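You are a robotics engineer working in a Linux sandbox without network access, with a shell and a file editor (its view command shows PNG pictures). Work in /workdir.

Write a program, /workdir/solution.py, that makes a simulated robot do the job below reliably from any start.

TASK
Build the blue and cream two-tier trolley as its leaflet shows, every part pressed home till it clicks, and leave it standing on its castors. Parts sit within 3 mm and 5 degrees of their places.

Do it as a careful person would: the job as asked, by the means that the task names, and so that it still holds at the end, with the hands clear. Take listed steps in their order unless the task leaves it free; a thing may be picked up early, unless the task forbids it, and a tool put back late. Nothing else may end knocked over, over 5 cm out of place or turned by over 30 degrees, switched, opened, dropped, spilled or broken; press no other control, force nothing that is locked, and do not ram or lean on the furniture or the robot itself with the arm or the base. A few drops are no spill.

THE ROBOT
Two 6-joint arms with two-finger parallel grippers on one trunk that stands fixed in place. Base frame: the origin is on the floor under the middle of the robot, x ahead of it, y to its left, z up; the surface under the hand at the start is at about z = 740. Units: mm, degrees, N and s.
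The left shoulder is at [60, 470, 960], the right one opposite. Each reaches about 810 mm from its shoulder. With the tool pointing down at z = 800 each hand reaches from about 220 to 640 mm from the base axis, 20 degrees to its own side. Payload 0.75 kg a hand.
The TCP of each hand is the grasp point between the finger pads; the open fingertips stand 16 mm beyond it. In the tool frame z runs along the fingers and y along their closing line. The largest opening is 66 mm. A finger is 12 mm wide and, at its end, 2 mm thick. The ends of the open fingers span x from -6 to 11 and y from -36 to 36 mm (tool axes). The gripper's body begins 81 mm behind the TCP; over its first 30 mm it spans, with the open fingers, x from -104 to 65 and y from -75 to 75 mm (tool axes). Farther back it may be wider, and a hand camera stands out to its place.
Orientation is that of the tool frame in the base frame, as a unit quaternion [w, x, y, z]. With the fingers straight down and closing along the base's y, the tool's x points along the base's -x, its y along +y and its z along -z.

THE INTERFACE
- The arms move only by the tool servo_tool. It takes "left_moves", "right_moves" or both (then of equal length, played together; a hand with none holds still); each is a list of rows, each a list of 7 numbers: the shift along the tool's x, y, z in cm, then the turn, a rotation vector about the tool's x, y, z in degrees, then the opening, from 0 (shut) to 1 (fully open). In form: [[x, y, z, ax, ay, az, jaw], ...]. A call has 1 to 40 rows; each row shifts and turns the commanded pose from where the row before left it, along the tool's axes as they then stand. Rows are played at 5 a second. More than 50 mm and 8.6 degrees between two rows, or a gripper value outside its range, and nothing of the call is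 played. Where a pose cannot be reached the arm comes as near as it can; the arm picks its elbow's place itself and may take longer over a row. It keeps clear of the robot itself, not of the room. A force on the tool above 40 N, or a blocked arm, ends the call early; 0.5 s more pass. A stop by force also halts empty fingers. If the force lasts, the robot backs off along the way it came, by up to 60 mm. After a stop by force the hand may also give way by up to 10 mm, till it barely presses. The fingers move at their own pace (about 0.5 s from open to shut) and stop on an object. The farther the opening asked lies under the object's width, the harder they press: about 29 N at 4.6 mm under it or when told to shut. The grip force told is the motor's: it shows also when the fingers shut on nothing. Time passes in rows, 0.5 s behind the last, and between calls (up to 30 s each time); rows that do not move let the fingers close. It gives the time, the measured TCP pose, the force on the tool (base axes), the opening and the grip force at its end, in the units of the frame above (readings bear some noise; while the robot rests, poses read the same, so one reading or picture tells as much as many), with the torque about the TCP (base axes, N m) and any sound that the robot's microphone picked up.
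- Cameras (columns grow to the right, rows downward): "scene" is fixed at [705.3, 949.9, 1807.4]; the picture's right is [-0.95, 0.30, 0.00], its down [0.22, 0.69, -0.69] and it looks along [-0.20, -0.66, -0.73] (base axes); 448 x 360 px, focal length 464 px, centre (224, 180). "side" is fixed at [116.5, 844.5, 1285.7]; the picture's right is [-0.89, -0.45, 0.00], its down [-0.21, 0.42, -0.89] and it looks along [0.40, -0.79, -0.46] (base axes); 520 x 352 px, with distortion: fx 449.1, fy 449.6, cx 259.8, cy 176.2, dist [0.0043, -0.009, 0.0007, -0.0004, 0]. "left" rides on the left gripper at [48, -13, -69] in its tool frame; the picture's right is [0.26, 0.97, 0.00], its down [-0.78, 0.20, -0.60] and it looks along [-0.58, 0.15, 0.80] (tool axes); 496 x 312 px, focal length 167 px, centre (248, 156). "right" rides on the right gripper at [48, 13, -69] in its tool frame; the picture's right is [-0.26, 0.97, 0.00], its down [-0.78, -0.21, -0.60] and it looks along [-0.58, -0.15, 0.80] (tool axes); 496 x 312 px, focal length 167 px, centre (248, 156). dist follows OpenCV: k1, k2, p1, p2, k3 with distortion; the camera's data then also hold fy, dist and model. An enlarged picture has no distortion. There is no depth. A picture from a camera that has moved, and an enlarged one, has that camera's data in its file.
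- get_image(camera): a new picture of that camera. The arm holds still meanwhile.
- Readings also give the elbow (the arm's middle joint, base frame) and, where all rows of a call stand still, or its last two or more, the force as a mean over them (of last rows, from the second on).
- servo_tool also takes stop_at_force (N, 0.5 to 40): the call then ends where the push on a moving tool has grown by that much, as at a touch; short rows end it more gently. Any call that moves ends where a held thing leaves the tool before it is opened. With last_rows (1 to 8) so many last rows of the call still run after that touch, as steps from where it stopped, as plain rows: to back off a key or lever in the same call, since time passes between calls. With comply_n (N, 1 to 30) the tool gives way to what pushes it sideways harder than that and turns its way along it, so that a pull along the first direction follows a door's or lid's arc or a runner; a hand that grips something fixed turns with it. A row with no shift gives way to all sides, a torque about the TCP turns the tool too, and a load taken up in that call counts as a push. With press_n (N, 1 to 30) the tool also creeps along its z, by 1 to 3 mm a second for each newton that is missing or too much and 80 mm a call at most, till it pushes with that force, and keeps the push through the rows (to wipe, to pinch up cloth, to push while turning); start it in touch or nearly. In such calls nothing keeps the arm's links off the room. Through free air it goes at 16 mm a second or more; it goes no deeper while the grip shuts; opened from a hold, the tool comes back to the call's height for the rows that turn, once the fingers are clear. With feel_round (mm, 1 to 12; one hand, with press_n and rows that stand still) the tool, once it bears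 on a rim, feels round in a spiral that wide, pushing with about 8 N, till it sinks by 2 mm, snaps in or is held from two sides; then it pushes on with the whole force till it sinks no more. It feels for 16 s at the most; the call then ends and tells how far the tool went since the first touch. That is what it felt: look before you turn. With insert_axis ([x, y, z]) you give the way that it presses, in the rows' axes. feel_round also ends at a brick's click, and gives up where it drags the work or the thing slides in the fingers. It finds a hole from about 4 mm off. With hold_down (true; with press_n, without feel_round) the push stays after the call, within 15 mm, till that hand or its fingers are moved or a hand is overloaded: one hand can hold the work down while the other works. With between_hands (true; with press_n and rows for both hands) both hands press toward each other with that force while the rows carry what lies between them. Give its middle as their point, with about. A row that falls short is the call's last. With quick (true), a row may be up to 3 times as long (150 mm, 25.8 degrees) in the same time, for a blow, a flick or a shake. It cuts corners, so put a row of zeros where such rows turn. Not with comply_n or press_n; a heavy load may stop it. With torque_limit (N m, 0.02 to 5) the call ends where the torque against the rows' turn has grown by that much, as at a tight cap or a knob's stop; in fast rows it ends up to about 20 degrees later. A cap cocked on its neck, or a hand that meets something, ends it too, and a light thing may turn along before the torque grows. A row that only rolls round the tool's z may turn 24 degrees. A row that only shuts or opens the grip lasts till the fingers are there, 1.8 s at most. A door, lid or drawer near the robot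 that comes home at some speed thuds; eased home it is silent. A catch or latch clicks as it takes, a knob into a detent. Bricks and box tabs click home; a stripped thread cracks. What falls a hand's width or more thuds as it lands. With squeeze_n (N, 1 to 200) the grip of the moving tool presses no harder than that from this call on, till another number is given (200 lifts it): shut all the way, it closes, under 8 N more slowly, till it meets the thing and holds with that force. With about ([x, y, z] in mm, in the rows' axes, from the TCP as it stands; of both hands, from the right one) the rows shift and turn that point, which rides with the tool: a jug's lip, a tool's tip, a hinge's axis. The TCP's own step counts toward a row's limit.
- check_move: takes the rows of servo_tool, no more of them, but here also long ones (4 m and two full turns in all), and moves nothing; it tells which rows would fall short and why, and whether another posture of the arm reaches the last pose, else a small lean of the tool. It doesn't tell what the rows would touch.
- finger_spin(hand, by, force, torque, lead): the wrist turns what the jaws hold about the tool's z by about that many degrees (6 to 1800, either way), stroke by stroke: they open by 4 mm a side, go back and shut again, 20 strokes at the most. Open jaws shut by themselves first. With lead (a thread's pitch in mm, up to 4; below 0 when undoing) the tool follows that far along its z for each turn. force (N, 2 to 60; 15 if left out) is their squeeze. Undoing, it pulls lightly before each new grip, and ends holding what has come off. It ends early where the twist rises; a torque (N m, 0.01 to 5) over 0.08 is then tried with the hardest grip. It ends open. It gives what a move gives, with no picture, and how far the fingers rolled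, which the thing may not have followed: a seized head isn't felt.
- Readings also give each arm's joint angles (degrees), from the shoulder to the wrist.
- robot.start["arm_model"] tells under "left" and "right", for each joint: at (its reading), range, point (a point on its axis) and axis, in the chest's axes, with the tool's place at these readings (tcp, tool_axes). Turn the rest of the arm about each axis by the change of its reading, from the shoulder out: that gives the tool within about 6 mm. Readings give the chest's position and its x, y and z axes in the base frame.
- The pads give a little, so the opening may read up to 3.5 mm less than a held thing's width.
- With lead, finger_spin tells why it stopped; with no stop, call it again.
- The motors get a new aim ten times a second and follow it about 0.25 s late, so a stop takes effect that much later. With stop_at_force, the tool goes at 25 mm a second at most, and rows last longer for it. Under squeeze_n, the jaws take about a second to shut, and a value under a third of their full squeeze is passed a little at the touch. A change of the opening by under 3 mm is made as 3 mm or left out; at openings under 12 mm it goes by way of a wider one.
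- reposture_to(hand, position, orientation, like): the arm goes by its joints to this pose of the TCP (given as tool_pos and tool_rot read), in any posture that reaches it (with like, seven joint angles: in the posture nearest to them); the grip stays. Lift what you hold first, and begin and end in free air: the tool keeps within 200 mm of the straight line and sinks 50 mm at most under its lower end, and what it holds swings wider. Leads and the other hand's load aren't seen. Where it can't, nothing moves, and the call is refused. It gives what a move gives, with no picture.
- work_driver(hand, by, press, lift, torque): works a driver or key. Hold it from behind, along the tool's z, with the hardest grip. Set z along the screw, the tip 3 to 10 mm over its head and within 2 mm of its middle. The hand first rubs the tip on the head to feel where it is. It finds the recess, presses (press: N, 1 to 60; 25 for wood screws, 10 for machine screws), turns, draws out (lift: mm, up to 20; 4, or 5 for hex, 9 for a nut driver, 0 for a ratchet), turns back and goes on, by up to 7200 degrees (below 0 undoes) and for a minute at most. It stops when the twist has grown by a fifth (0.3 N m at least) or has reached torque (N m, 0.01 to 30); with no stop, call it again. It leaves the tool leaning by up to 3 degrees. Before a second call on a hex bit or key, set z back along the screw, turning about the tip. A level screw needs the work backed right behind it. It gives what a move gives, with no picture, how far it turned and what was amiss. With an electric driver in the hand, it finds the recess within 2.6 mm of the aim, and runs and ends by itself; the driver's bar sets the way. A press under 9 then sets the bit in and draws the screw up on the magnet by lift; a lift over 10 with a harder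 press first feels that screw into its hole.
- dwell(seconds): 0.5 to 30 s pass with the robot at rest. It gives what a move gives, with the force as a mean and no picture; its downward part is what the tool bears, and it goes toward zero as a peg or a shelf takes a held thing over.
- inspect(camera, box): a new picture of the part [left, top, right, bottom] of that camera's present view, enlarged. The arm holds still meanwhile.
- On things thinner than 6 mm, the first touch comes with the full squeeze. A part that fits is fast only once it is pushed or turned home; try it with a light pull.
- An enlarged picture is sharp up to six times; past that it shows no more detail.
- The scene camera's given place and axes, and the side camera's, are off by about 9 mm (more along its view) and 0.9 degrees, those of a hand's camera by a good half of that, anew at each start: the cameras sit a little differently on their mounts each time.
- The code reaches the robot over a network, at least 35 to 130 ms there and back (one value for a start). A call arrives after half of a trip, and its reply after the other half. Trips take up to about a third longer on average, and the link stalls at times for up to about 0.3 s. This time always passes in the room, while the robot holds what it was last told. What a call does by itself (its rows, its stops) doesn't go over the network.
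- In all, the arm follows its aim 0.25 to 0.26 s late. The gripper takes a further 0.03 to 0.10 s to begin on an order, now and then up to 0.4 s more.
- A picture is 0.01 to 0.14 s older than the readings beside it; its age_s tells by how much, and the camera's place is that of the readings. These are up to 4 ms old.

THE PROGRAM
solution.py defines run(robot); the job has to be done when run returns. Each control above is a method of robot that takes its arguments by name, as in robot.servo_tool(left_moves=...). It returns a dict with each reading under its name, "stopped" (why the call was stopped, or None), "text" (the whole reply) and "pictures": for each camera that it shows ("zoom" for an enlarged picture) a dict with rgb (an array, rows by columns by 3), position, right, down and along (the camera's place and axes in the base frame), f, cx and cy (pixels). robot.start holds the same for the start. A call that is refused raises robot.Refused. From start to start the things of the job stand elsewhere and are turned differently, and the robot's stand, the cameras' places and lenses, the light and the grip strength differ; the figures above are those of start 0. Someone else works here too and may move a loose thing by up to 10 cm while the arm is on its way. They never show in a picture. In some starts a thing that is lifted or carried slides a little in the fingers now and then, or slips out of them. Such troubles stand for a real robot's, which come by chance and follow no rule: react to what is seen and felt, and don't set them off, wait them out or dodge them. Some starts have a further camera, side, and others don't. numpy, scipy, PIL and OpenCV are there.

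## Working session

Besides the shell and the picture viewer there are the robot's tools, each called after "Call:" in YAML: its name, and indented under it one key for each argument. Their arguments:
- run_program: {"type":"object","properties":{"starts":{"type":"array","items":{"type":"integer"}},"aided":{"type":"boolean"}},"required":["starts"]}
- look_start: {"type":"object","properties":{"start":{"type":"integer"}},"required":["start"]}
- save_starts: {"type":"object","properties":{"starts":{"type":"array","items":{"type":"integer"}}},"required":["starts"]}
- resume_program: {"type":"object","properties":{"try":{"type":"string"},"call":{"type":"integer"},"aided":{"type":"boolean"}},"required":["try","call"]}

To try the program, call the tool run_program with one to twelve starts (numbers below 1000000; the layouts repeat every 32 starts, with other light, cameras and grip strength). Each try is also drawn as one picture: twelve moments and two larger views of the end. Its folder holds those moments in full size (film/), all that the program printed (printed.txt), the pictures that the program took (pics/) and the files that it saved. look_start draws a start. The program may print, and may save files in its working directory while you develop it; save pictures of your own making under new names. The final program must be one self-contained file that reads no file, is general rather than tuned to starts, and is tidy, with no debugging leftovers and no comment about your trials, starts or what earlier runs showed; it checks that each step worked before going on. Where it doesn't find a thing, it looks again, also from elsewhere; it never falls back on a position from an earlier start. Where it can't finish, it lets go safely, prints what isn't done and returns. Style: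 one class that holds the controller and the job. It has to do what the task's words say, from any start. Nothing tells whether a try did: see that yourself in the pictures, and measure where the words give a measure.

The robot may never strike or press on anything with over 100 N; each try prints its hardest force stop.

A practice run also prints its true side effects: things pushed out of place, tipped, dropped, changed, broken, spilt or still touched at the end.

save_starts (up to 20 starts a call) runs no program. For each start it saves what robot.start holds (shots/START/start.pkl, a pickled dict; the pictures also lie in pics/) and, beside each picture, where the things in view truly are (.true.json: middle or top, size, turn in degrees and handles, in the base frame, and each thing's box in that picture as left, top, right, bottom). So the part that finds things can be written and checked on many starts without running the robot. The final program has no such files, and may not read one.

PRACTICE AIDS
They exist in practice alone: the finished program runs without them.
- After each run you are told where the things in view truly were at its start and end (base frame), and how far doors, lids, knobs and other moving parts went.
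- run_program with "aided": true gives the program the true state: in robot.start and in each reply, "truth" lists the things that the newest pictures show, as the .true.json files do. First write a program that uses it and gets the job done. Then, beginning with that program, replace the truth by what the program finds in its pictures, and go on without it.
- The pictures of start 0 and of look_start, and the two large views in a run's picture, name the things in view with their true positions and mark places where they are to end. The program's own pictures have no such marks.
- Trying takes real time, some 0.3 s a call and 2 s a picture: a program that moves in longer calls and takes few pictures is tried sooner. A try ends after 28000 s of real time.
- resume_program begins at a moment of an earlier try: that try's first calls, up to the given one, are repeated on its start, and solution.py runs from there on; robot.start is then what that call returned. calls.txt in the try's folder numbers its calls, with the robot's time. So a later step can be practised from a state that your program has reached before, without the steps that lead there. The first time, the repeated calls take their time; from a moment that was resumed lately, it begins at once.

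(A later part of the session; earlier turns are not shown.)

Call:
run_program:
  starts: [0,1,2,3,8,11]
  aided: true

```text
start 0: the program ran to its end; ended at 1451 s after 1023 calls; force stops 0; side effects: none; picture: runs/052_start0/film.png
truly, at the start (base frame, mm): blue trolley tray middle [500.0, 10.0, 757.0], turned -90.0 degrees; blue castor middle [653.0, 357.0, 749.0], turned -80.0 degrees; blue castor middle [557.0, 454.0, 749.0], turned -161.0 degrees; blue castor middle [470.0, 187.0, 749.0], turned -168.0 degrees; blue castor middle [366.0, 138.0, 749.0], turned -135.0 degrees; cream tube middle [520.0, 388.0, 762.0], turned -90.0 degrees; cream tube middle [520.0, 343.0, 762.0], turned -90.0 degrees; cream tube middle [520.0, 298.0, 762.0], turned -90.0 degrees; cream tube middle [520.0, 253.0, 762.0], turned -90.0 degrees; cream trolley tray middle [480.0, -361.0, 757.0], turned -6.0 degrees; blue end cap middle [575.0, 190.0, 749.0], turned 80.0 degrees; blue end cap middle [374.0, 17.0, 749.0], turned -43.0 degrees; blue end cap middle [395.0, -175.0, 749.0], turned 48.0 degrees; blue end cap middle [269.0, -2.0, 749.0], turned 119.0 degrees; fourth blue castor swivel middle [382.0, 154.0, 755.0], turned to 0.3 degrees (shut 0.0, open 360.0); fourth blue castor wheel middle [386.0, 158.0, 756.0], turned to -2.8 degrees (shut 0.0, open 360.0)
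truly, at the end (base frame, mm): blue trolley tray middle [471.0, 5.0, 792.0], turned -83.0 degrees; blue castor middle [374.0, 134.0, 781.0], turned -53.0 degrees; blue castor middle [410.0, -144.0, 781.0], turned 68.0 degrees; blue castor middle [568.0, -123.0, 781.0], turned 158.0 degrees; blue castor middle [532.0, 154.0, 781.0], turned -173.0 degrees; cream tube middle [374.0, 134.0, 883.0], turned -64.0 degrees; cream tube middle [532.0, 154.0, 883.0], turned 32.0 degrees; cream tube middle [410.0, -144.0, 883.0], turned -139.0 degrees; cream tube middle [568.0, -123.0, 883.0], turned -134.0 degrees; cream trolley tray middle [471.0, 5.0, 974.0], turned -83.0 degrees; blue end cap middle [532.0, 154.0, 993.0], turned 85.0 degrees; blue end cap middle [374.0, 134.0, 995.0], turned 145.0 degrees; blue end cap middle [568.0, -123.0, 993.0], turned -80.0 degrees; blue end cap middle [410.0, -144.0, 993.0], turned -127.0 degrees; castor block middle [345.0, 320.0, 751.0], turned -90.0 degrees; tube rest middle [520.0, 321.0, 751.0], turned -90.0 degrees
truly, parts that move: fourth blue castor swivel turns from 0 (shut) to 360 (open) degrees: 0.3 at the start, -15.8 to 7.1 on the way, -7.7 at the end; fourth blue castor wheel turns from 0 (shut) to 360 (open) degrees: -2.8 at the start, -85.2 to -2.4 on the way, -76.8 at the end; third blue castor swivel turns from 0 (shut) to 360 (open) degrees: 0.3 at the start, -30.8 to 0.3 on the way, -30.3 at the end; third blue castor wheel turns from 0 (shut) to 360 (open) degrees: -1.9 at the start, -84.8 to -1.2 on the way, -54.6 at the end; second blue castor swivel turns from 0 (shut) to 360 (open) degrees: 0.3 at the start, -148.1 to 1.3 on the way, -148 at the end; second blue castor wheel turns from 0 (shut) to 360 (open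) degrees: -1.9 at the start, -123.9 to -1.7 on the way, -123.1 at the end; first blue castor wheel turns from 0 (shut) to 360 (open) degrees: -3.5 at the start, -108.2 to 24 on the way, -86.3 at the end; first blue castor swivel turns from 0 (shut) to 360 (open) degrees: 0 at the start, 0 to 125 on the way, 125 at the end

start 1: the program ran to its end; ended at 1500 s after 1055 calls; force stops 0; side effects: none; picture: runs/052_start1/film.png
truly, at the start (base frame, mm): blue trolley tray middle [500.0, 60.0, 757.0], turned -90.0 degrees; blue castor middle [392.0, 41.0, 748.0], turned 101.0 degrees; blue castor middle [374.0, 124.0, 749.0], turned 84.0 degrees; blue castor middle [413.0, 280.0, 749.0], turned -38.0 degrees; blue castor middle [421.0, 445.0, 749.0], turned 81.0 degrees; cream tube middle [612.0, 452.0, 762.0], turned -92.0 degrees; cream tube middle [610.0, 407.0, 762.0], turned -92.0 degrees; cream tube middle [608.0, 362.0, 762.0], turned -92.0 degrees; cream tube middle [607.0, 317.0, 762.0], turned -92.0 degrees; cream trolley tray middle [454.0, -360.0, 757.0], turned -89.0 degrees; blue end cap middle [286.0, 284.0, 749.0], turned -118.0 degrees; blue end cap middle [383.0, 221.0, 749.0], turned 78.0 degrees; blue end cap middle [374.0, -39.0, 749.0], turned -48.0 degrees; blue end cap middle [592.0, 247.0, 749.0], turned 62.0 degrees; first blue castor wheel middle [377.0, 17.0, 756.0], turned to 2.9 degrees (shut 0.0, open 360.0); first blue castor swivel middle [380.0, 22.0, 754.0], turned to 1.4 degrees (shut 0.0, open 360.0)
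truly, at the end (base frame, mm): blue trolley tray middle [440.0, 19.0, 792.0], turned -87.0 degrees; blue castor middle [511.0, 163.0, 781.0], turned -176.0 degrees; blue castor middle [369.0, -126.0, 781.0], turned 17.0 degrees; blue castor middle [352.0, 154.0, 781.0], turned -177.0 degrees; blue castor middle [528.0, -116.0, 781.0], turned -177.0 degrees; cream tube middle [352.0, 154.0, 883.0], turned -37.0 degrees; cream tube middle [511.0, 163.0, 883.0], turned 7.0 degrees; cream tube middle [369.0, -126.0, 883.0], turned -161.0 degrees; cream tube middle [528.0, -116.0, 883.0], turned -140.0 degrees; cream trolley tray middle [440.0, 19.0, 974.0], turned 93.0 degrees; blue end cap middle [511.0, 163.0, 993.0], turned 79.0 degrees; blue end cap middle [369.0, -125.0, 993.0], turned -168.0 degrees; blue end cap middle [527.0, -116.0, 993.0], turned -119.0 degrees; blue end cap middle [353.0, 154.0, 993.0], turned -34.0 degrees; castor block middle [345.0, 370.0, 751.0], turned -90.0 degrees; third blue castor swivel middle [359.0, 152.0, 760.0], turned to 25.0 degrees (shut 0.0, open 360.0)
truly, parts that move: first blue castor wheel turns from 0 (shut) to 360 (open) degrees: 2.9 at the start, -20.8 to 133.7 on the way, -16.6 at the end; first blue castor swivel turns from 0 (shut) to 360 (open) degrees: 1.4 at the start, -3.6 to 36.6 on the way, 36.6 at the end; second blue castor wheel turns from 0 (shut) to 360 (open) degrees: 1.1 at the start, -84.6 to 544.3 on the way, 533.9 at the end; second blue castor swivel turns from 0 (shut) to 360 (open) degrees: 1.4 at the start, -1.5 to 107.7 on the way, 105 at the end; third blue castor wheel turns from 0 (shut) to 360 (open) degrees: -1.4 at the start, -188.9 to -1.4 on the way, -185.8 at the end; third blue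 castor swivel turns from 0 (shut) to 360 (open) degrees: 0 at the start, -12.3 to 25 on the way, 25 at the end; fourth blue castor wheel turns from 0 (shut) to 360 (open) degrees: -2.8 at the start, -87.3 to -2.8 on the way, -79.4 at the end; fourth blue castor swivel turns from 0 (shut) to 360 (open) degrees: 0.3 at the start, -7.8 to 5.1 on the way, 3 at the end

start 2: the program ran to its end; ended at 1723 s after 1304 calls; force stops 0; side effects: none; picture: runs/052_start2/film.png
truly, at the start (base frame, mm): blue trolley tray middle [500.0, 10.0, 757.0], turned -90.0 degrees; blue castor middle [659.0, 472.0, 749.0], turned 128.0 degrees; blue castor middle [419.0, 214.0, 749.0], turned 41.0 degrees; blue castor middle [318.0, 160.0, 749.0], turned 44.0 degrees; blue castor middle [392.0, 473.0, 749.0], turned 176.0 degrees; cream tube middle [564.0, 411.0, 762.0], turned -95.0 degrees; cream tube middle [561.0, 366.0, 762.0], turned -95.0 degrees; cream tube middle [557.0, 321.0, 762.0], turned -95.0 degrees; cream tube middle [554.0, 276.0, 762.0], turned -95.0 degrees; cream trolley tray middle [564.0, -389.0, 757.0], turned 14.0 degrees; blue end cap middle [375.0, 56.0, 749.0], turned -160.0 degrees; blue end cap middle [378.0, 169.0, 749.0], turned 113.0 degrees; blue end cap middle [364.0, 107.0, 749.0], turned -67.0 degrees; blue end cap middle [333.0, -199.0, 749.0], turned 106.0 degrees; cap strip middle [320.0, -30.0, 747.0], turned -90.0 degrees; second blue castor wheel middle [398.0, 195.0, 756.0], turned to -1.9 degrees (shut 0.0, open 360.0)
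truly, at the end (base frame, mm): blue trolley tray middle [440.0, -62.0, 757.0], turned -85.0 degrees; blue castor middle [659.0, 472.0, 749.0], turned 128.0 degrees; blue castor middle [439.0, 175.0, 749.0], turned 101.0 degrees; blue castor middle [349.0, 71.0, 768.0], turned 4.0 degrees; blue castor middle [372.0, -208.0, 768.0], turned -26.0 degrees; cream tube middle [564.0, 411.0, 762.0], turned -95.0 degrees; cream tube middle [561.0, 366.0, 762.0], turned -95.0 degrees; cream tube middle [557.0, 321.0, 762.0], turned -95.0 degrees; cream tube middle [554.0, 276.0, 762.0], turned -95.0 degrees; cream trolley tray middle [564.0, -389.0, 757.0], turned 14.0 degrees; blue end cap middle [327.0, 45.0, 749.0], turned -89.0 degrees; blue end cap middle [284.0, 145.0, 749.0], turned -71.0 degrees; blue end cap middle [327.0, 156.0, 749.0], turned -154.0 degrees; blue end cap middle [328.0, -363.0, 749.0], turned -131.0 degrees; third blue castor wheel middle [340.0, 71.0, 796.0], turned to -5.7 degrees (shut 0.0, open 360.0); third blue castor swivel middle [342.0, 71.0, 790.0], turned to -0.1 degrees (shut 0.0, open 360.0)
truly, parts that move: second blue castor wheel turns from 0 (shut) to 360 (open) degrees: -1.9 at the start, -337.8 to 37.8 on the way, -280.8 at the end; third blue castor wheel turns from 0 (shut) to 360 (open) degrees: -1.9 at the start, -82.8 to -1.9 on the way, -5.7 at the end; second blue castor swivel turns from 0 (shut) to 360 (open) degrees: 0.3 at the start, -21.8 to 1.1 on the way, -21.8 at the end; third blue castor swivel turns from 0 (shut) to 360 (open) degrees: 0.3 at the start, -1.8 to 1.5 on the way, -0.1 at the end; fourth blue castor wheel turns from 0 (shut) to 360 (open) degrees: -2.8 at the start, -115.6 to -2.4 on the way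, -70.4 at the end; fourth blue castor swivel turns from 0 (shut) to 360 (open) degrees: 0.3 at the start, -11.7 to 65 on the way, 65 at the end
Trouble: no castor could be taken by its stem.
Trouble: no castor could be taken by its stem.
Trouble: no castor could be taken by its stem.
Trouble: no castor could be taken by its stem.
Trouble: no castor could be taken by its stem.
Traceback (most recent call last):
  File "/workdir/devb.py", line 37, in go
    try: job(s)
         ~~~^^^
  File "/workdir/main.py", line 1968, in build
    self.persist(self.fit_castor, corner)
    ~~~~~~~~~~~~^^^^^^^^^^^^^^^^^^^^^^^^^
  File "/workdir/main.py", line 1960, in persist
    raise RuntimeError("it went wrong too often")
RuntimeError: it went wrong too often

start 3: the program ran to its end; ended at 1030 s after 752 calls; force stops 0; side effects: none; picture: runs/052_start3/film.png
truly, at the start (base frame, mm): blue trolley tray middle [500.0, 60.0, 757.0], turned -90.0 degrees; blue castor middle [330.0, 157.0, 749.0], turned 35.0 degrees; blue castor middle [295.0, 193.0, 752.0], turned -2.0 degrees; blue castor middle [287.0, 371.0, 749.0], turned 89.0 degrees; blue castor middle [415.0, 481.0, 749.0], turned 25.0 degrees; cream tube middle [600.0, 473.0, 762.0], turned -101.0 degrees; cream tube middle [591.0, 429.0, 762.0], turned -101.0 degrees; cream tube middle [582.0, 385.0, 762.0], turned -101.0 degrees; cream tube middle [573.0, 341.0, 762.0], turned -101.0 degrees; cream trolley tray middle [515.0, -365.0, 757.0], turned 76.0 degrees; blue end cap middle [383.0, 127.0, 749.0], turned -136.0 degrees; blue end cap middle [275.0, -146.0, 749.0], turned -50.0 degrees; blue end cap middle [528.0, -169.0, 749.0], turned 97.0 degrees; blue end cap middle [377.0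, -55.0, 749.0], turned -151.0 degrees; first blue castor swivel middle [312.0, 145.0, 755.0], turned to -0.1 degrees (shut 0.0, open 360.0); first blue castor wheel middle [307.0, 141.0, 756.0], turned to -8.0 degrees (shut 0.0, open 360.0)
truly, at the end (base frame, mm): blue trolley tray middle [505.0, -8.0, 757.0], turned -104.0 degrees; blue castor middle [549.0, -163.0, 768.0], turned 61.0 degrees; cream tube middle [600.0, 473.0, 762.0], turned -101.0 degrees; cream tube middle [591.0, 429.0, 762.0], turned -101.0 degrees; cream tube middle [582.0, 385.0, 762.0], turned -101.0 degrees; cream tube middle [573.0, 341.0, 762.0], turned -101.0 degrees; cream trolley tray middle [515.0, -365.0, 757.0], turned 76.0 degrees; blue end cap middle [440.0, 398.0, 749.0], turned 9.0 degrees; blue end cap middle [275.0, -146.0, 749.0], turned -50.0 degrees; blue end cap middle [383.0, -212.0, 749.0], turned -89.0 degrees; blue end cap middle [442.0, 297.0, 749.0], turned -15.0 degrees; fourth blue castor wheel middle [617.0, 101.0, 796.0], turned to -33.0 degrees (shut 0.0, open 360.0); fourth blue castor swivel middle [617.0, 102.0, 790.0], turned to 6.9 degrees (shut 0.0, open 360.0); second blue castor wheel middle [454.0, 152.0, 796.0], turned to -159.4 degrees (shut 0.0, open 360.0); second blue castor swivel middle [456.0, 151.0, 790.0], turned to 55.7 degrees (shut 0.0, open 360.0); trolley leaflet middle [722.0, 70.0, 873.0], turned -90.0 degrees
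truly, parts that move: first blue castor swivel turns from 0 (shut) to 360 (open) degrees: -0.1 at the start, -11.7 to 44.1 on the way, 15.4 at the end; first blue castor wheel turns from 0 (shut) to 360 (open) degrees: -8 at the start, -231.9 to 164.1 on the way, 162 at the end; third blue castor wheel turns from 0 (shut) to 360 (open) degrees: -1.9 at the start, -44.9 to 1.2 on the way, -41.9 at the end; third blue castor swivel turns from 0 (shut) to 360 (open) degrees: 0.3 at the start, -9.2 to 20.9 on the way, 5.5 at the end; fourth blue castor wheel turns from 0 (shut) to 360 (open) degrees: -3.7 at the start, -94.3 to -3.7 on the way, -33 at the end; fourth blue castor swivel turns from 0 (shut) to 360 (open) degrees: 0.4 at the start, -3.6 to 6.9 on the way, 6.9 at the end; second blue castor swivel turns from 0 (shut) to 360 (open) degrees: 5 at the start, 5 to 383.4 on the way, 55.7 at the end; second blue castor wheel turns from 0 (shut) to 360 (open) degrees: 10.8 at the start, -159.4 to 35.8 on the way, -159.4 at the end
Trouble: the fingers met something.
Trouble: the fingers missed the hood.
Trouble: the fingers met something.
Trouble: the fingers met something.
Trouble: the fingers met something.
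Trouble: the fingers met something.
Trouble: the fingers missed the wheel.
Traceback (most recent call last):
  File "/workdir/devb.py", line 37, in go
    try: job(s)
         ~~~^^^
  File "/workdir/main.py", line 1971, in build
    self.persist(self.turn_over)
    ~~~~~~~~~~~~^^^^^^^^^^^^^^^^
  File "/workdir/main.py", line 1960, in persist
    raise RuntimeError("it went wrong too often")
RuntimeError: it went wrong too often

start 8: the program ran to its end; ended at 876 s after 612 calls; force stops 0; side effects: none; picture: runs/052_start8/film.png
truly, at the start (base frame, mm): blue trolley tray middle [500.0, 60.0, 757.0], turned -90.0 degrees; blue castor middle [397.0, 380.0, 750.0], turned -6.0 degrees; blue castor middle [510.0, 255.0, 749.0], turned -99.0 degrees; blue castor middle [436.0, 257.0, 749.0], turned 38.0 degrees; blue castor middle [634.0, 518.0, 749.0], turned 20.0 degrees; cream tube middle [518.0, 459.0, 762.0], turned -90.0 degrees; cream tube middle [518.0, 414.0, 762.0], turned -90.0 degrees; cream tube middle [518.0, 369.0, 762.0], turned -90.0 degrees; cream tube middle [517.0, 324.0, 762.0], turned -90.0 degrees; cream trolley tray middle [447.0, -290.0, 757.0], turned 14.0 degrees; blue end cap middle [383.0, 215.0, 749.0], turned 94.0 degrees; blue end cap middle [398.0, -121.0, 749.0], turned 159.0 degrees; blue end cap middle [378.0, 16.0, 749.0], turned 29.0 degrees; blue end cap middle [376.0, 157.0, 749.0], turned -129.0 degrees; cap strip middle [320.0, 20.0, 747.0], turned -90.0 degrees; third blue castor wheel middle [414.0, 239.0, 756.0], turned to -1.9 degrees (shut 0.0, open 360.0)
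truly, at the end (base frame, mm): blue trolley tray middle [462.0, 33.0, 792.0], turned -90.0 degrees; blue castor middle [383.0, 173.0, 781.0], turned -107.0 degrees; blue castor middle [542.0, 173.0, 781.0], turned -180.0 degrees; blue castor middle [383.0, -107.0, 781.0], turned 89.0 degrees; cream tube middle [518.0, 459.0, 762.0], turned -90.0 degrees; cream tube middle [518.0, 414.0, 762.0], turned -90.0 degrees; cream tube middle [518.0, 369.0, 762.0], turned -90.0 degrees; cream tube middle [517.0, 324.0, 762.0], turned -90.0 degrees; cream trolley tray middle [447.0, -290.0, 757.0], turned 14.0 degrees; blue end cap middle [369.0, 512.0, 749.0], turned -172.0 degrees; blue end cap middle [293.0, -158.0, 749.0], turned 171.0 degrees; blue end cap middle [285.0, -110.0, 749.0], turned -112.0 degrees; blue end cap middle [309.0, 269.0, 749.0], turned 170.0 degrees; third blue castor swivel middle [549.0, 173.0, 760.0], turned to -0.5 degrees (shut 0.0, open 360.0); third blue castor wheel middle [551.0, 173.0, 753.0], turned to 16.2 degrees (shut 0.0, open 360.0); second blue castor swivel middle [390.0, 174.0, 760.0], turned to 66.8 degrees (shut 0.0, open 360.0)
truly, parts that move: third blue castor wheel turns from 0 (shut) to 360 (open) degrees: -1.9 at the start, -80.7 to 77 on the way, 16.2 at the end; third blue castor swivel turns from 0 (shut) to 360 (open) degrees: 0.3 at the start, -3.9 to 9.1 on the way, -0.5 at the end; first blue castor wheel turns from 0 (shut) to 360 (open) degrees: -1.3 at the start, -33.3 to 57.1 on the way, -1.7 at the end; first blue castor swivel turns from 0 (shut) to 360 (open) degrees: 1.1 at the start, -8.7 to 1.1 on the way, -0.4 at the end; second blue castor swivel turns from 0 (shut) to 360 (open) degrees: 0.4 at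 the start, -2.1 to 66.8 on the way, 66.8 at the end; second blue castor wheel turns from 0 (shut) to 360 (open) degrees: -3.1 at the start, -293.2 to -1 on the way, -293.2 at the end; fourth blue castor wheel turns from 0 (shut) to 360 (open) degrees: -2.8 at the start, -80.9 to 19.7 on the way, 15 at the end; fourth blue castor swivel turns from 0 (shut) to 360 (open) degrees: 0.3 at the start, -96.9 to 5.3 on the way, -96.9 at the end
Trouble: a tube can't be reached.
Trouble: a tube can't be reached.
Trouble: a tube can't be reached.
Trouble: a tube can't be reached.
Trouble: a tube can't be reached.
Traceback (most recent call last):
  File "/workdir/devb.py", line 37, in go
    try: job(s)
         ~~~^^^
  File "/workdir/main.py", line 1974, in build
    self.persist(self.fit_tube, corner)
    ~~~~~~~~~~~~^^^^^^^^^^^^^^^^^^^^^^^
  File "/workdir/main.py", line 1960, in persist
    raise RuntimeError("it went wrong too often")
RuntimeError: it went wrong too often

start 11: the program ran to its end; ended at 1226 s after 858 calls; force stops 0; side effects: trolley top is still touched; picture: runs/052_start11/film.png
truly, at the start (base frame, mm): blue trolley tray middle [500.0, -40.0, 757.0], turned -90.0 degrees; blue castor middle [427.0, 326.0, 752.0], turned -64.0 degrees; blue castor middle [357.0, 431.0, 749.0], turned -135.0 degrees; blue castor middle [419.0, 424.0, 749.0], turned -180.0 degrees; blue castor middle [416.0, 179.0, 749.0], turned -106.0 degrees; cream tube middle [544.0, 349.0, 762.0], turned -68.0 degrees; cream tube middle [561.0, 307.0, 762.0], turned -68.0 degrees; cream tube middle [578.0, 265.0, 762.0], turned -68.0 degrees; cream tube middle [594.0, 223.0, 762.0], turned -68.0 degrees; cream trolley tray middle [466.0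, -429.0, 757.0], turned 4.0 degrees; blue end cap middle [373.0, -99.0, 749.0], turned 39.0 degrees; blue end cap middle [535.0, 137.0, 749.0], turned 21.0 degrees; blue end cap middle [411.0, 285.0, 749.0], turned -64.0 degrees; blue end cap middle [337.0, 84.0, 749.0], turned 150.0 degrees; cap strip middle [320.0, -80.0, 747.0], turned -90.0 degrees; castor block middle [345.0, 270.0, 751.0], turned -90.0 degrees
truly, at the end (base frame, mm): blue trolley tray middle [455.0, -35.0, 792.0], turned -90.0 degrees; blue castor middle [376.0, 105.0, 781.0], turned -139.0 degrees; blue castor middle [533.0, -176.0, 781.0], turned -180.0 degrees; blue castor middle [374.0, -175.0, 781.0], turned 102.0 degrees; cream tube middle [376.0, 105.0, 883.0], turned -34.0 degrees; cream tube middle [535.0, 104.0, 883.0], turned 23.0 degrees; cream tube middle [374.0, -175.0, 883.0], turned -115.0 degrees; cream tube middle [533.0, -176.0, 883.0], turned -149.0 degrees; cream trolley tray middle [422.0, -35.0, 1112.0], turned 90.0 degrees; blue end cap middle [398.0, -269.0, 749.0], turned 71.0 degrees; blue end cap middle [443.0, 212.0, 749.0], turned -54.0 degrees; blue end cap middle [411.0, 285.0, 749.0], turned -64.0 degrees; blue end cap middle [289.0, 91.0, 749.0], turned -150.0 degrees; cap strip middle [320.0, -80.0, 747.0], turned -90.0 degrees; first blue castor swivel middle [369.0, 105.0, 760.0], turned to 218.1 degrees (shut 0.0, open 360.0); third blue castor swivel middle [368.0, -176.0, 760.0], turned to 93.8 degrees (shut 0.0, open 360.0)
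truly, parts that move: fourth blue castor swivel turns from 0 (shut) to 360 (open) degrees: -2.5 at the start, -3.9 to 6.8 on the way, 5.8 at the end; second blue castor wheel turns from 0 (shut) to 360 (open) degrees: -2.4 at the start, -74.9 to -2.3 on the way, -74.9 at the end; fourth blue castor wheel turns from 0 (shut) to 360 (open) degrees: -11.5 at the start, -96.9 to -2.3 on the way, -96.7 at the end; first blue castor wheel turns from 0 (shut) to 360 (open) degrees: -1.9 at the start, -1.9 to 240.9 on the way, 228.8 at the end; second blue castor swivel turns from 0 (shut) to 360 (open) degrees: 0.1 at the start, 0.1 to 16.2 on the way, 3.9 at the end; third blue castor swivel turns from 0 (shut) to 360 (open) degrees: 0.3 at the start, -6.2 to 106.4 on the way, 93.8 at the end; third blue castor wheel turns from 0 (shut) to 360 (open) degrees: -1.9 at the start, -1.9 to 547.8 on the way, 547.8 at the end; first blue castor swivel turns from 0 (shut) to 360 (open) degrees: -1.4 at the start, -1.4 to 234.1 on the way, 218.1 at the end
Trouble: the tube has moved.
Trouble: the tube has moved.
Trouble: the tube has moved.
Trouble: the tube has moved.
Trouble: the tube has moved.
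Trouble: no free way for the left arm.
r/main.py", line 1946, in recover
    self.lay_down(hand, hand)
    ~~~~~~~~~~~~~^^^^^^^^^^^^
  File "/workdir/main.py", line 1486, in lay_down
    R = np.array({"stem": [about(1, 59), about(1, 75)], "cap": [about(1, 90), about(1, 80)], "lump": [about(1, 90)] * 2,
                 ~~~~~~~~~~~~~~~~~~~~~~~~~~~~~~~~~~~~~~~~~~~~~~~~~~~~~~~~~~~~~~~~~~~~~~~~~~~~~~~~~~~~~~~~~~~~~~~~~~~~~~~
                  "hood": [about(2, 90) @ about(0, 45), about(2, -90) @ about(0, -45)]}[arm.hold])
                  ~~~~~~~~~~~~~~~~~~~~~~~~~~~~~~~~~~~~~~~~~~~~~~~~~~~~~~~~~~~~~~~~~~~~~^^^^^^^^^^
KeyError: 'wall'
```

```bash
cd /workdir; for d in runs/052_start0 runs/052_start1; do echo == $d; awk '/depths/{f=1} f' $d/notes.txt | cut -c1-170 | grep -v "^\[.*\] tray \|recheck cream False\|last look\|examine\|took" | head -70; done
```

```text
== runs/052_start0
[762 t1104 v111] depths [ 9.06 10.48  6.79  8.21]
[771 t1116 v113] TRUTH before mid [([468.0, -4.0, 976.0], 0, -89.0)]
[771 t1116 v113] press 40.0 90.0 19.16 [45.87 29.16 71.62 11.74 43.66 69.85]
[782 t1132 v113] push 8 [0, 0] [-0.24 -1.62  1.64] [[2.7, 2.4, 10.8]]
[783 t1133 v113] push 13 [0, 0] [-1.28 -2.01  1.65] [[2.8, 2.6, 15.4]]
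[784 t1133 v113] TEXT ['heard: snap']
[784 t1134 v113] push 18 [0, 0] [-2.9  -2.34  0.23] [[-4.4, -3.3, 18.4]]
[786 t1137 v113] CLICK mid True
[793 t1144 v115] TRUTH after [([464.0, -5.0, 974.0], 0, -89.0)]
[793 t1144 v115] MARK stacked
[819 t1177 v120] insert 3 30 21.64 [  14.72   40.45   75.21   88.62   78.6  -112.32]
[830 t1193 v122] watch 2 0.52 [ 2.67 -0.5  -1.48] [ 0.   0.3 -0. ]
[835 t1203 v122] hooked [ 3.06  1.87 -1.41] 16.4
[850 t1224 v125] watch 2 0.43 [ 0.2  -0.2   0.01] [-0.  -4.2  0. ]
[853 t1231 v125] hooked [ 0.88  1.69 -8.27] 16.4
[855 t1232 v125] TEXT ['heard: snap']
[855 t1234 v125] push 9 [0, 0] [-3.54 -1.23 -1.44] [[2.7, 2.0, 13.7]]
[884 t1271 v130] insert 1 18 14.81 [-18.34  33.9   64.01 -54.86  73.14  81.41]
[894 t1285 v132] watch 2 0.44 [-0.3 -0.2  0.5] [ 0.  -0.6 -0. ]
[897 t1293 v132] hooked [ 0.67  1.08 -6.98] 16.5
[899 t1294 v132] TEXT ['heard: snap']
[899 t1295 v132] push 9 [0, 0] [-0.96  1.71 -1.35] [[-3.9, -0.3, 11.5]]
[929 t1333 v137] insert 2 3 19.85 [ 44.67   3.26 139.57  -5.45 -46.52   4.53]
[930 t1335 v137] REFUSED reposture_to it found no way there; nothing moved [ 48.14 -15.25   0.   137.91  15.05 -65.78  48.28]
[931 t1336 v137] REFUSED reposture_to it found no way there; nothing moved [ 48.14 -15.25   0.   137.91  15.05 -65.78  48.28]
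[942 t1351 v139] watch 2 0.51 [ 0.53 -0.4  -0.53] [ 0.  -5.4 -0. ]
[949 t1363 v139] hooked [ 1.65 -2.14 -7.42] 16.6
[951 t1364 v139] TEXT ['heard: snap']
[951 t1365 v139] push 9 [0, 0] [-0.62 -1.2  -0.37] [[-1.0, -1.2, 10.5]]
[983 t1406 v144] insert 0 21 21.5 [-46.69   3.17 139.47  -6.   -44.96  -0.57]
[984 t1407 v144] REFUSED reposture_to it found no way there; nothing moved [ 55.87  -3.63   0.   143.71  14.07 -68.78  -4.65]
[984 t1407 v144] REFUSED reposture_to it found no way there; nothing moved [ 54.68   1.69   0.   137.11  10.18 -28.8   30.14]
[985 t1408 v144] REFUSED reposture_to it found no way there; nothing moved [ 54.68   1.69   0.   137.11  10.18 -28.8   30.14]
[997 t1424 v146] watch 2 0.59 [-2.07  0.6   1.19] [-0.   7.8 -0. ]
[1004 t1436 v146] hooked [-1.23  1.94 -6.03] 16.5
[1006 t1439 v146] push 9 [0, 0] [0.32 0.1  0.75] [[-1.5, 1.3, 13.7]]
[1007 t1440 v146] push 16 [0, 0] [0.74 0.52 0.53] [[-1.2, -0.1, 22.5]]
[1008 t1441 v146] push 22 [0, 0] [0.73 0.82 0.5 ] [[-1.5, 2.8, 28.1]]
[1009 t1442 v146] push 27 [0, 0] [0.77 0.79 0.58] [[-1.7, 3.6, 35.4]]
[1010 t1442 v146] TEXT ['heard: snap']
[1010 t1443 v146] push 25 [4, 0] [ 2.07  3.6  -0.77] [[-2.2, 5.3, 29.5]]
[1011 t1443 v146] TEXT ['heard: pop']
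[1014 t1451 v146] real 613 s cpu 32 s
== runs/052_start1
[771 t1116 v113] depths [ 9.17  9.69  9.57 10.08]
[780 t1129 v115] TRUTH before two [([446.0, 17.0, 976.0], 0, 93.0)]
[780 t1129 v115] press 10.0 90.0 8.13 [-43.55  24.79  69.3    0.05  74.89  88.33]
[784 t1137 v115] press 20.0 270.0 11.32 [ 44.14  25.28  70.49   1.04  65.99 -80.73]
[793 t1150 v115] push 8 [0, 0] [-1.48 -0.12  0.27] [-1.46  0.01  0.81] [[-1.0, 0.3, 6.7], [1.7, 2.9, 9.9]]
[794 t1150 v115] TEXT ['heard: snap']
[794 t1152 v115] push 13 [0, 0] [-1.66  0.13 -1.03] [-1.92  0.05 -0.15] [[-3.6, 2.8, 10.7], [4.7, 4.1, 14.4]]
[797 t1156 v115] CLICK two True
[804 t1164 v117] TRUTH after [([445.0, 17.0, 974.0], 0, 93.0)]
[804 t1164 v117] MARK stacked
[830 t1198 v122] insert 3 29 15.87 [ 20.54  25.23  86.22  77.05  50.08 -93.44]
[842 t1214 v124] watch 2 0.62 [-0.21  0.9   2.39] [-0.  -0.9  0. ]
[847 t1225 v124] hooked [ 2.47  1.13 -6.39] 16.5
[849 t1226 v124] TEXT ['heard: snap']
[849 t1227 v124] push 9 [0, 0] [-1.13 -0.67  0.46] [[1.7, 0.7, 12.7]]
[878 t1266 v129] insert 1 41 27.62 [-11.86  42.43  72.12 -85.6   91.05 116.42]
[889 t1282 v131] watch 2 0.52 [-0.8   0.3   0.07] [-0.   7.8  0. ]
[895 t1293 v131] hooked [ 4.26 -1.7  -0.71] 16.3
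[910 t1314 v134] watch 2 0.56 [-1.23  0.2  -0.45] [-0.  -1.5 -0. ]
[913 t1321 v134] hooked [ 1.31 -2.34 -8.66] 16.3
[915 t1322 v134] TEXT ['heard: snap']
[915 t1323 v134] push 9 [0, 0] [-2.37  1.82 -1.38] [[5.1, -0.3, 13.5]]
[946 t1366 v139] insert 2 26 23.22 [  58.95    3.03  135.55 -133.49   48.46  -24.4 ]
[957 t1380 v141] watch 2 0.65 [-0.25  0.4  -0.54] [-0.  -4.2 -0. ]
[962 t1390 v141] hooked [ 1.62  0.07 -8.12] 16.5
[964 t1391 v141] TEXT ['heard: snap']
[964 t1393 v141] push 9 [0, 0] [ 0.2  -0.88 -1.14] [[0.4, 0.0, 14.6]]
[1000 t1433 v149] thing [506.65 224.53 750.  ] 272 107.59
[1026 t1468 v154] insert 0 14 13.75 [-31.19  26.02  72.39 -35.85 100.82 -60.15]
[1027 t1470 v154] REFUSED reposture_to it found no way there; nothing moved [18.92  4.51  0.   91.98 40.99 90.96 36.02]
[1038 t1485 v156] watch 2 0.67 [-0.5 -0.3  0. ] [0.  0.6 0. ]
[1041 t1492 v156] hooked [-0.62  2.14 -8.42] 16.3
[1043 t1493 v156] TEXT ['heard: snap']
[1043 t1494 v156] push 9 [0, 0] [ 1.43  2.02 -1.27] [[-0.1, -1.4, 14.3]]
[1047 t1500 v156] real 629 s cpu 36 s
```

```bash
cd /workdir; cut -c1-150 runs/052_start2/notes.txt | sed -n 1,130p
```

```text
[73 t77 v23] cal [10, 10] [ 6.66  6.19  4.96  7.85 11.55  9.84] 19.43 [495.69  13.16 774.  ]
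[99 t103 v31] leaflet [624.4  -58.84 740.  ] -0.51 556.0 24
[99 t103 v31] cap strip 0.21 [316. -28. 754.] 90
[99 t103 v31] castor block 0.18 [340. 324. 762.] 90
[99 t103 v31] thing [ 329.22 -196.96  750.  ] 392 97.93
[99 t103 v31] thing [371.15  57.83 750.  ] 320 115.76
[99 t103 v31] thing [359.42 110.71 750.  ] 292 119.81
[99 t103 v31] thing [296.66 150.54 750.  ] 1196 55.75
[99 t103 v31] thing [373.62 172.13 750.  ] 312 151.14
[99 t103 v31] thing [397.65 206.82 750.  ] 1020 80.4
[99 t103 v31] thing [675.53 461.28 750.  ] 1244 59.19
[99 t103 v31] thing [407.72 475.35 750.  ] 1016 59.07
[102 t111 v32] tray cream 115 [ 560.11 -385.67  742.66] [ 0.   -0.01  1.  ] 14.26
[105 t114 v33] tray cream 127 [ 559.86 -385.9   742.28] [ 0. -0.  1.] 14.19
[106 t117 v33] tube 0.83 [556. 324. 762.] -6
[106 t117 v33] tube 0.83 [558. 370. 762.] -6
[106 t117 v33] tube 0.83 [562. 414. 762.] -4
[106 t117 v33] tube 0.81 [552. 280. 762.] -4
[106 t117 v33] table 248.0 510.0
[115 t127 v36] examine castor 853.28 0.73 [299.77 150.09 754.48] [-0.61 -0.59  0.52] [ 0.68 -0.73 -0.03]
[115 t127 v36] shift [299.77 150.09 754.48] [('left', 'wheel', 3), ('left', 'stem', 12), ('right', 'wheel', 65)]
[119 t132 v37] last look 0.88 3.63 [-53.16  30.61 107.98  -3.19  40.13 -97.61]
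[121 t136 v37] took wheel [22.3]
[122 t139 v37] lay [293. 130. 740.] 100.0 9.04 [-54.13  30.55 107.7   -3.22  40.41  24.55]
[138 t163 v40] examine castor 1209.41 0.83 [294.21 136.45 755.4 ] [-0.11  0.86  0.5 ] [-0.99 -0.1  -0.04]
[142 t168 v41] last look 0.86 15.16 [ 63.94  55.82  64.91  23.12  35.95 128.6 ]
[149 t178 v41] took stem [10.6]
[150 t181 v41] meet [430.   0. 910.] [0.22 0.83 0.52] 9.26 [ 48.77  34.04  72.36  14.    46.16 145.02]
[153 t185 v41] taker 9.56 [-31.41  40.34  74.14 -69.12  63.15  13.63]
[158 t194 v41] took hood [29.5]
[158 t194 v41] handed [ 0.81 -0.85 -0.41] [ 0.53 -0.55  0.1 ]
[161 t200 v41] recheck blue False False
[164 t202 v42] tray blue 128 [495.91  12.86 774.08] [ 0. -0. -1.] 90.01
[165 t205 v42] insert 1 0 13.34 [ -41.     35.35   89.58   -3.59   53.48 -132.26]
[173 t220 v42] hooked [ -4.08   5.73 -10.26] 29.0
[175 t221 v42] TEXT ['heard: snap']
[175 t222 v42] push 9 [0, 0] [-1.28  1.   -2.31] [[1.1, -1.9, 9.0]]
[188 t236 v45] examine castor 1000.86 0.86 [405.19 475.36 754.34] [ 0.85 -0.05  0.52] [0.05 1.   0.01]
[193 t244 v46] last look 0.62 46.64 [  4.69  23.59 152.81   5.1  -37.5   -1.87]
[200 t254 v46] took stem [10.6]
[201 t257 v46] meet [430.   0. 910.] [ 0.22 -0.83  0.52] 15.19 [-45.17  31.01  79.17 -32.93  37.17  46.88]
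[201 t257 v46] REFUSED reposture_to it found no way there; nothing moved [ 45.39  30.54   0.    78.09  33.24  37.   -47.14]
[201 t257 v46] REFUSED reposture_to it found no way there; nothing moved [ 27.99  22.23   0.   104.25  18.08  16.68 -28.11]
[206 t264 v46] taker 9.01 [ 33.79  37.72  79.42  62.73  60.23 -14.13]
[214 t276 v46] took hood [29.9]
[214 t276 v46] handed [-4.02  5.64  5.06] [ 0.74 -0.09 -1.32]
[217 t282 v46] recheck blue False False
[220 t285 v47] tray blue 144 [491.21  19.93 773.77] [ 0. -0. -1.] 90.11
[221 t287 v47] insert 3 0 8.52 [ 47.06  38.65  82.82  -4.53  57.2  137.67]
[229 t302 v47] hooked [-3.75 -4.3  -9.79] 28.4
[231 t304 v47] push 9 [0, 0] [1.35 0.99 4.22] [[-0.4, -0.2, 13.8]]
[232 t305 v47] push 16 [0, 0] [0.85 1.18 4.16] [[3.2, 3.2, 16.3]]
[233 t305 v47] TEXT ['heard: snap']
[233 t306 v47] push 22 [0, 0] [-0.48  1.16  3.97] [[1.8, 1.7, 22.7]]
[236 t310 v47] site [455.    0.  775.1] 114.79
[247 t322 v50] examine cap 330.79 0.89 [ 329.4  -198.47  749.52] [ 0.3  -0.95  0.03] [0.93 0.3  0.24]
[247 t322 v50] shift [ 329.4  -198.47  749.52] [('left', 'cap', 83), ('left', 'lump', 156), ('right', 'cap', 5), ('right', 'lump', 66)]
[251 t326 v51] last look 0.86 5.33 [ 45.96  28.49 113.85  -4.75  36.39 119.45]
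[258 t336 v51] took cap [16.4]
[259 t339 v51] lay [ 333. -230.  740.] 20.0 -63.03 [ 42.18  27.79 114.93  -3.72  37.71  22.24]
[274 t358 v54] examine castor 679.61 0.7 [386.06  65.9  747.2 ] [ 0.1  -0.99  0.12] [-0.17 -0.14 -0.98]
[274 t358 v54] shift [386.06  65.9  747.2 ] []
[274 t358 v54] shift [386.06  65.9  747.2 ] []
[274 t358 v54] shift [386.06  65.9  747.2 ] []
[283 t368 v57] examine castor 451.04 0.49 [382.92 136.13 755.29] [-0.16  0.97  0.18] [ 0.29  0.22 -0.93]
[292 t378 v60] examine castor 644.07 0.56 [377.65 157.81 761.03] [-0.23  0.62  0.75] [-0.97 -0.24 -0.1 ]
[292 t378 v60] shift [377.65 157.81 761.03] []
[292 t378 v60] shift [377.65 157.81 761.03] []
[292 t378 v60] shift [377.65 157.81 761.03] []
[302 t390 v63] examine castor 985.2 0.69 [401.15 205.04 759.17] [-0.59 -0.49  0.64] [ 0.71 -0.69  0.14]
[302 t390 v63] shift [401.15 205.04 759.17] [('left', 'wheel', 37), ('left', 'stem', 13)]
[306 t395 v64] last look 0.67 37.2 [-24.15  37.8   99.93 -41.45  52.21 -57.03]
[313 t405 v64] took wheel [22.9]
[314 t408 v64] lay [283. 140. 740.] 120.0 -52.13 [-55.61  37.3   96.47  -1.93  60.83   2.26]
[326 t426 v64] slide [427.46 -64.37 774.  ] 77.05
[328 t430 v64] recheck blue False False
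[331 t433 v65] tray blue 132 [475.23  18.86 773.92] [ 0. -0. -1.] 92.78
[332 t435 v65] raise -5.0 6.49 [-55.31  36.25  86.96   2.05  52.79 -59.75]
[334 t438 v65] raise 0.0 4.08 [ 44.76  23.58 111.31  -4.69  43.84  45.54]
[349 t461 v65] took wheel [22.3, 22.5]
[353 t470 v65] recheck blue False False
[356 t473 v66] tray blue 131 [424.35 -63.49 773.95] [ 0.  0. -1.] 90.89
[357 t475 v66] site [455.    0.  775.1] 114.79
[366 t485 v69] examine cap 277.33 0.87 [ 330.28 -225.94  749.62] [0.88 0.47 0.01] [-0.47  0.88  0.09]
[366 t485 v69] shift [ 330.28 -225.94  749.62] [('right', 'cap', 118), ('right', 'lump', 119)]
[372 t495 v70] last look 0.82 118.76 [  49.33   22.02  131.83  123.76  -14.98 -115.98]
[374 t499 v70] took cap [17.8]
[375 t502 v70] lay [ 323. -360.  740.] 120.0 -52.36 [  11.87   21.1   132.1    26.37   36.28 -133.75]
[375 t502 v70] REFUSED reposture_to it found no way there; nothing moved [  13.79    4.72    0.    141.94   23.88   40.77 -127.83]
[375 t502 v70] REFUSED reposture_to it found no way there; nothing moved [  26.08    6.7     0.    138.13   67.02   18.33 -132.17]
[375 t502 v70] REFUSED reposture_to it found no way there; nothing moved [  37.48    8.59    0.    134.62  106.94   -2.39 -136.21]
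[377 t504 v70] REFUSED reposture_to it found no way there; nothing moved [  26.08    6.7     0.    138.13   67.02   18.33 -132.17]
[395 t528 v73] examine castor 643.9 0.54 [286.45 138.43 753.73] [-0.5   0.71  0.5 ] [-0.83 -0.55 -0.05]
[405 t538 v76] examine castor 592.91 0.45 [285.04 138.65 752.53] [-0.39  0.71  0.59] [-0.85 -0.52  0.06]
[414 t548 v79] examine castor 705.63 0.56 [285.26 138.86 755.49] [-0.51  0.81  0.3 ] [-0.84 -0.54  0.01]
[414 t548 v79] shift [285.26 138.86 755.49] [('left', 'wheel', 7), ('left', 'stem', 13)]
[418 t552 v80] last look 0.73 7.07 [-55.15  35.12 100.1   -2.72  53.48   0.82]
[425 t563 v80] took wheel [22.5]
[426 t565 v80] lay [423. 230. 740.] 220.0 -43.62 [-34.35  34.27  99.83  -2.31  44.56 -76.33]
[441 t584 v83] examine cap 324.4 0.79 [374.41 170.3  749.94] [ 0.38 -0.92 -0.09] [0.92 0.38 0.03]
[441 t584 v83] shift [374.41 170.3  749.94] [('left', 'cap', 7), ('left', 'lump', 68)]
[445 t590 v84] last look 0.71 7.34 [-44.15  38.59  92.68  -0.7   52.13  20.3 ]
[452 t601 v84] took cap [16.4]
[453 t603 v84] lay [423. 460. 740.] 340.0 -43.32 [ -1.12  26.91 116.16  -3.64  34.77  17.93]
[468 t622 v87] examine cap 294.29 0.75 [423.44 459.86 749.5 ] [ 0.93 -0.35 -0.03] [0.35 0.91 0.22]
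[468 t622 v87] shift [423.44 459.86 749.5 ] [('left', 'cap', 6), ('left', 'lump', 67)]
[472 t627 v88] last look 0.73 6.05 [ -1.24  27.45 115.66  -3.02  35.83  18.09]
[474 t631 v88] took cap [16.6]
[475 t634 v88] lay [283. 150. 740.] 0.0 104.93 [-54.28  29.62 110.47  -1.18  37.74 -57.18]
[489 t651 v91] examine cap 303.91 0.84 [284.53 151.58 748.68] [ 1.    0.01 -0.03] [-0.    0.95  0.3 ]
[489 t651 v91] shift [284.53 151.58 748.68] [('left', 'cap', 4), ('left', 'lump', 66), ('right', 'lump', 176)]
[493 t655 v92] last look 0.73 4.91 [-53.32  30.19 109.8   -3.2   38.73 -55.35]
[500 t665 v92] took cap [16.2]
[501 t668 v92] lay [283. 150. 740.] 0.0 92.46 [-54.17  29.48 110.33  -1.35  38.08 -56.93]
[515 t684 v95] examine cap 299.12 0.81 [283.57 154.55 749.01] [ 1.   -0.01  0.01] [ 0.01  1.   -0.05]
[515 t684 v95] shift [283.57 154.55 749.01] [('left', 'cap', 5), ('left', 'lump', 66), ('right', 'lump', 158)]
[519 t688 v96] last look 0.74 5.1 [-53.19  29.78 110.51  -3.2   38.43 -53.76]
[526 t698 v96] took cap [16.4]
[527 t701 v96] lay [283. 150. 740.] 0.0 92.62 [-53.83  29.73 109.93  -2.41  38.7  -55.76]
[541 t717 v99] examine cap 308.24 0.83 [282.   151.57 749.45] [ 1.    0.02 -0.06] [-0.03  0.99 -0.1 ]
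[541 t717 v99] shift [282.   151.57 749.45] [('left', 'cap', 4), ('left', 'lump', 65), ('right', 'lump', 154)]
[545 t721 v100] last look 0.73 4.2 [-53.61  29.9  110.18  -3.2   38.63 -56.33]
[547 t725 v100] took cap [16.6]
[548 t728 v100] lay [283. 150. 740.] 20.0 94.01 [-55.29  29.42 110.97   2.18  37.58 -80.81]
[562 t744 v103] examine cap 312.63 0.83 [283.54 151.01 749.41] [0.95 0.3  0.01] [-0.31  0.95  0.06]
[562 t744 v103] shift [283.54 151.01 749.41] [('left', 'cap', 3), ('left', 'lump', 64)]
[566 t748 v104] last look 0.71 3.74 [-53.36  29.85 110.24  -3.2   38.63 -72.44]
[568 t752 v104] took cap [16.6]
[569 t754 v104] lay [283. 150. 740.] 20.0 93.61 [-53.02  29.94 109.94  -4.58  39.11 -73.28]
[583 t770 v107] examine cap 318.87 0.85 [284.06 150.29 749.44] [ 0.94  0.34 -0.02] [-0.34  0.94 -0.07]
```

```bash
cd /workdir; cut -c1-130 runs/052_start2/notes.txt | sed -n 150,230p | grep -v "took\|last look"; grep -h " cal " runs/05[12]_*/notes.txt
```

```text
[682 t896 v123] examine cap 312.63 0.85 [285.02 147.37 749.21] [ 0.94  0.33 -0.02] [-0.33  0.94 -0.06]
[682 t896 v123] shift [285.02 147.37 749.21] [('left', 'cap', 3), ('left', 'lump', 64), ('right', 'lump', 158)]
[694 t912 v124] lay [283. 150. 740.] 20.0 92.46 [-54.36  29.36 110.57  -0.56  38.35 -77.73]
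[709 t930 v127] examine castor 983.34 0.81 [421.41 227.8  754.39] [-0.66 -0.55  0.51] [ 0.62 -0.79 -0.04]
[709 t930 v127] shift [421.41 227.8  754.39] [('left', 'wheel', 3), ('left', 'stem', 9)]
[721 t947 v128] lay [403. 150. 740.] 220.0 107.46 [-43.78  39.4   89.62  -2.08  49.67 -85.88]
[738 t968 v131] examine castor 1023.59 0.81 [399.15 146.52 754.58] [-0.66 -0.55  0.51] [ 0.62 -0.78 -0.04]
[738 t968 v131] shift [399.15 146.52 754.58] [('left', 'wheel', 4), ('left', 'stem', 11)]
[749 t984 v132] lay [403. 150. 740.] 220.0 106.28 [-43.62  39.54  89.58  -3.21  49.65 -85.01]
[766 t1006 v135] examine castor 1052.11 0.85 [406.49 151.96 754.3 ] [-0.65 -0.55  0.52] [ 0.63 -0.77 -0.03]
[766 t1006 v135] shift [406.49 151.96 754.3 ] [('left', 'wheel', 4), ('left', 'stem', 11)]
[774 t1018 v136] lay [433. 160. 740.] 240.0 109.35 [ -40.29   42.6    83.69   -3.21   52.48 -101.7 ]
[792 t1040 v139] examine castor 1010.55 0.82 [432.84 160.45 754.8 ] [-0.47 -0.71  0.52] [ 0.83 -0.56 -0.01]
[792 t1040 v139] shift [432.84 160.45 754.8 ] [('left', 'wheel', 3), ('left', 'stem', 10)]
[800 t1052 v140] lay [423. 160. 740.] 240.0 106.96 [ -41.17   41.33   85.99   -2.82   51.5  -102.8 ]
[806 t1063 v140] TROUBLE no castor could be taken by its stem
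[810 t1068 v141] tray blue 125 [435.26 -58.84 774.13] [-0.  0. -1.] 94.86
[813 t1071 v142] tray blue 146 [436.08 -58.08 773.97] [ 0.  0. -1.] 94.96
[823 t1083 v145] examine castor 1010.35 0.79 [423.8  160.36 754.42] [-0.45 -0.73  0.52] [ 0.86 -0.51  0.02]
[823 t1083 v145] shift [423.8  160.36 754.42] [('left', 'wheel', 5), ('left', 'stem', 12)]
[835 t1100 v146] lay [403. 150. 740.] 240.0 109.48 [ -43.47   39.89   88.5    -3.33   50.33 -104.78]
[852 t1122 v149] examine castor 988.68 0.87 [404.17 145.57 754.19] [-0.38 -0.76  0.52] [ 0.9  -0.45  0.  ]
[852 t1122 v149] shift [404.17 145.57 754.19] [('left', 'wheel', 3), ('left', 'stem', 12)]
[864 t1139 v150] lay [423. 160. 740.] 240.0 107.31 [ -41.05   41.17   86.05   -3.35   51.51 -102.36]
[882 t1161 v153] examine castor 1001.02 0.82 [421.91 160.5  754.46] [-0.47 -0.71  0.53] [ 0.83 -0.55  0.01]
[882 t1161 v153] shift [421.91 160.5  754.46] [('left', 'wheel', 3), ('left', 'stem', 10)]
[894 t1178 v154] lay [403. 150. 740.] 240.0 109.46 [ -43.77   40.08   88.31   -2.54   50.48 -105.58]
[910 t1198 v157] examine castor 1021.55 0.85 [402.76 145.57 754.6 ] [-0.4  -0.76  0.52] [ 0.87 -0.48 -0.03]
[910 t1198 v157] shift [402.76 145.57 754.6 ] [('left', 'wheel', 3), ('left', 'stem', 12)]
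[922 t1215 v158] lay [423. 160. 740.] 240.0 107.36 [ -41.18   41.24   85.98   -3.02   51.56 -102.69]
[932 t1231 v158] TROUBLE no castor could be taken by its stem
[936 t1236 v159] tray blue 126 [435.58 -58.87 773.87] [-0.  0. -1.] 94.81
[939 t1239 v160] tray blue 149 [435.9  -58.43 773.85] [-0.  0. -1.] 94.97
[949 t1251 v163] examine castor 1007.02 0.79 [420.36 159.37 754.47] [-0.46 -0.72  0.52] [ 0.85 -0.53  0.01]
[949 t1251 v163] shift [420.36 159.37 754.47] [('left', 'wheel', 5), ('left', 'stem', 12)]
[961 t1268 v164] lay [403. 150. 740.] 240.0 109.4 [ -43.59   40.06   88.43   -3.68   50.17 -104.68]
[977 t1289 v167] examine castor 1014.14 0.87 [400.43 143.57 753.65] [-0.4  -0.76  0.51] [ 0.89 -0.46  0.  ]
[977 t1289 v167] shift [400.43 143.57 753.65] [('left', 'wheel', 4), ('left', 'stem', 12)]
[986 t1302 v168] lay [423. 160. 740.] 240.0 107.3 [ -41.26   41.33   85.94   -2.76   51.56 -102.93]
[1003 t1324 v171] examine castor 1041.66 0.81 [422.63 162.2  754.91] [-0.42 -0.73  0.54] [ 0.87 -0.5  -0.01]
[1003 t1324 v171] shift [422.63 162.2  754.91] [('left', 'wheel', 3), ('left', 'stem', 10)]
[1015 t1341 v172] lay [403. 150. 740.] 240.0 109.54 [ -43.72   40.2    88.34   -2.86   50.27 -105.33]
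[1030 t1360 v175] examine castor 1033.16 0.87 [401.39 144.62 754.1 ] [-0.42 -0.74  0.52] [ 0.87 -0.5  -0.01]
[1030 t1360 v175] shift [401.39 144.62 754.1 ] [('left', 'wheel', 3), ('left', 'stem', 12)]
[1042 t1377 v176] lay [423. 160. 740.] 240.0 107.28 [ -40.98   41.27   86.09   -3.17   51.41 -102.41]
[1048 t1388 v176] TROUBLE no castor could be taken by its stem
[1052 t1393 v177] tray blue 126 [435.79 -58.6  773.75] [ 0.  0. -1.] 94.84
[1055 t1396 v178] tray blue 149 [435.97 -58.48 774.08] [-0.  0. -1.] 95.03
[1065 t1407 v181] examine castor 1035.76 0.8 [419.35 156.96 754.57] [-0.43 -0.74  0.52] [ 0.87 -0.49  0.03]
[1065 t1407 v181] shift [419.35 156.96 754.57] [('left', 'wheel', 5), ('left', 'stem', 12)]
[1077 t1425 v182] lay [403. 150. 740.] 240.0 109.43 [ -43.41   39.95   88.54   -4.49   50.02 -103.99]
[1094 t1446 v185] examine castor 1015.07 0.87 [399.19 147.69 753.97] [-0.47 -0.72  0.51] [ 0.83 -0.56 -0.02]
[1094 t1446 v185] shift [399.19 147.69 753.97] [('left', 'wheel', 3), ('left', 'stem', 11)]
[73 t78 v23] cal [9, 9] [ 6.5   8.37  3.32 11.22 10.27 13.7 ] 22.71 [510.46  10.98 774.  ]
[75 t87 v23] cal [11, 11] [ 3.82  2.89  3.    4.68  5.02 25.8 ] 30.16 [447.9    6.78 774.  ]
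[73 t78 v23] cal [9, 9] [ 6.44  8.37  3.26 11.22 10.25 13.77] 22.78 [510.38  11.04 774.  ]
[73 t80 v23] cal [11, 10] [ 7.39  7.62  5.8   6.19  8.39 15.55] 26.7 [500.71  63.51 774.  ]
[73 t80 v23] cal [10, 11] [3.48 3.64 3.7  3.19 5.29 4.77] 11.17 [497.97 -39.95 774.  ]
[73 t77 v23] cal [10, 10] [ 6.66  6.19  4.96  7.85 11.55  9.84] 19.43 [495.69  13.16 774.  ]
[73 t79 v23] cal [10, 10] [6.62 8.74 6.42 6.58 9.23 7.46] 15.58 [504.75  58.54 774.  ]
[73 t80 v23] cal [10, 11] [7.41 6.74 3.1  6.85 8.11 7.36] 16.01 [505.94  58.73 774.  ]
```

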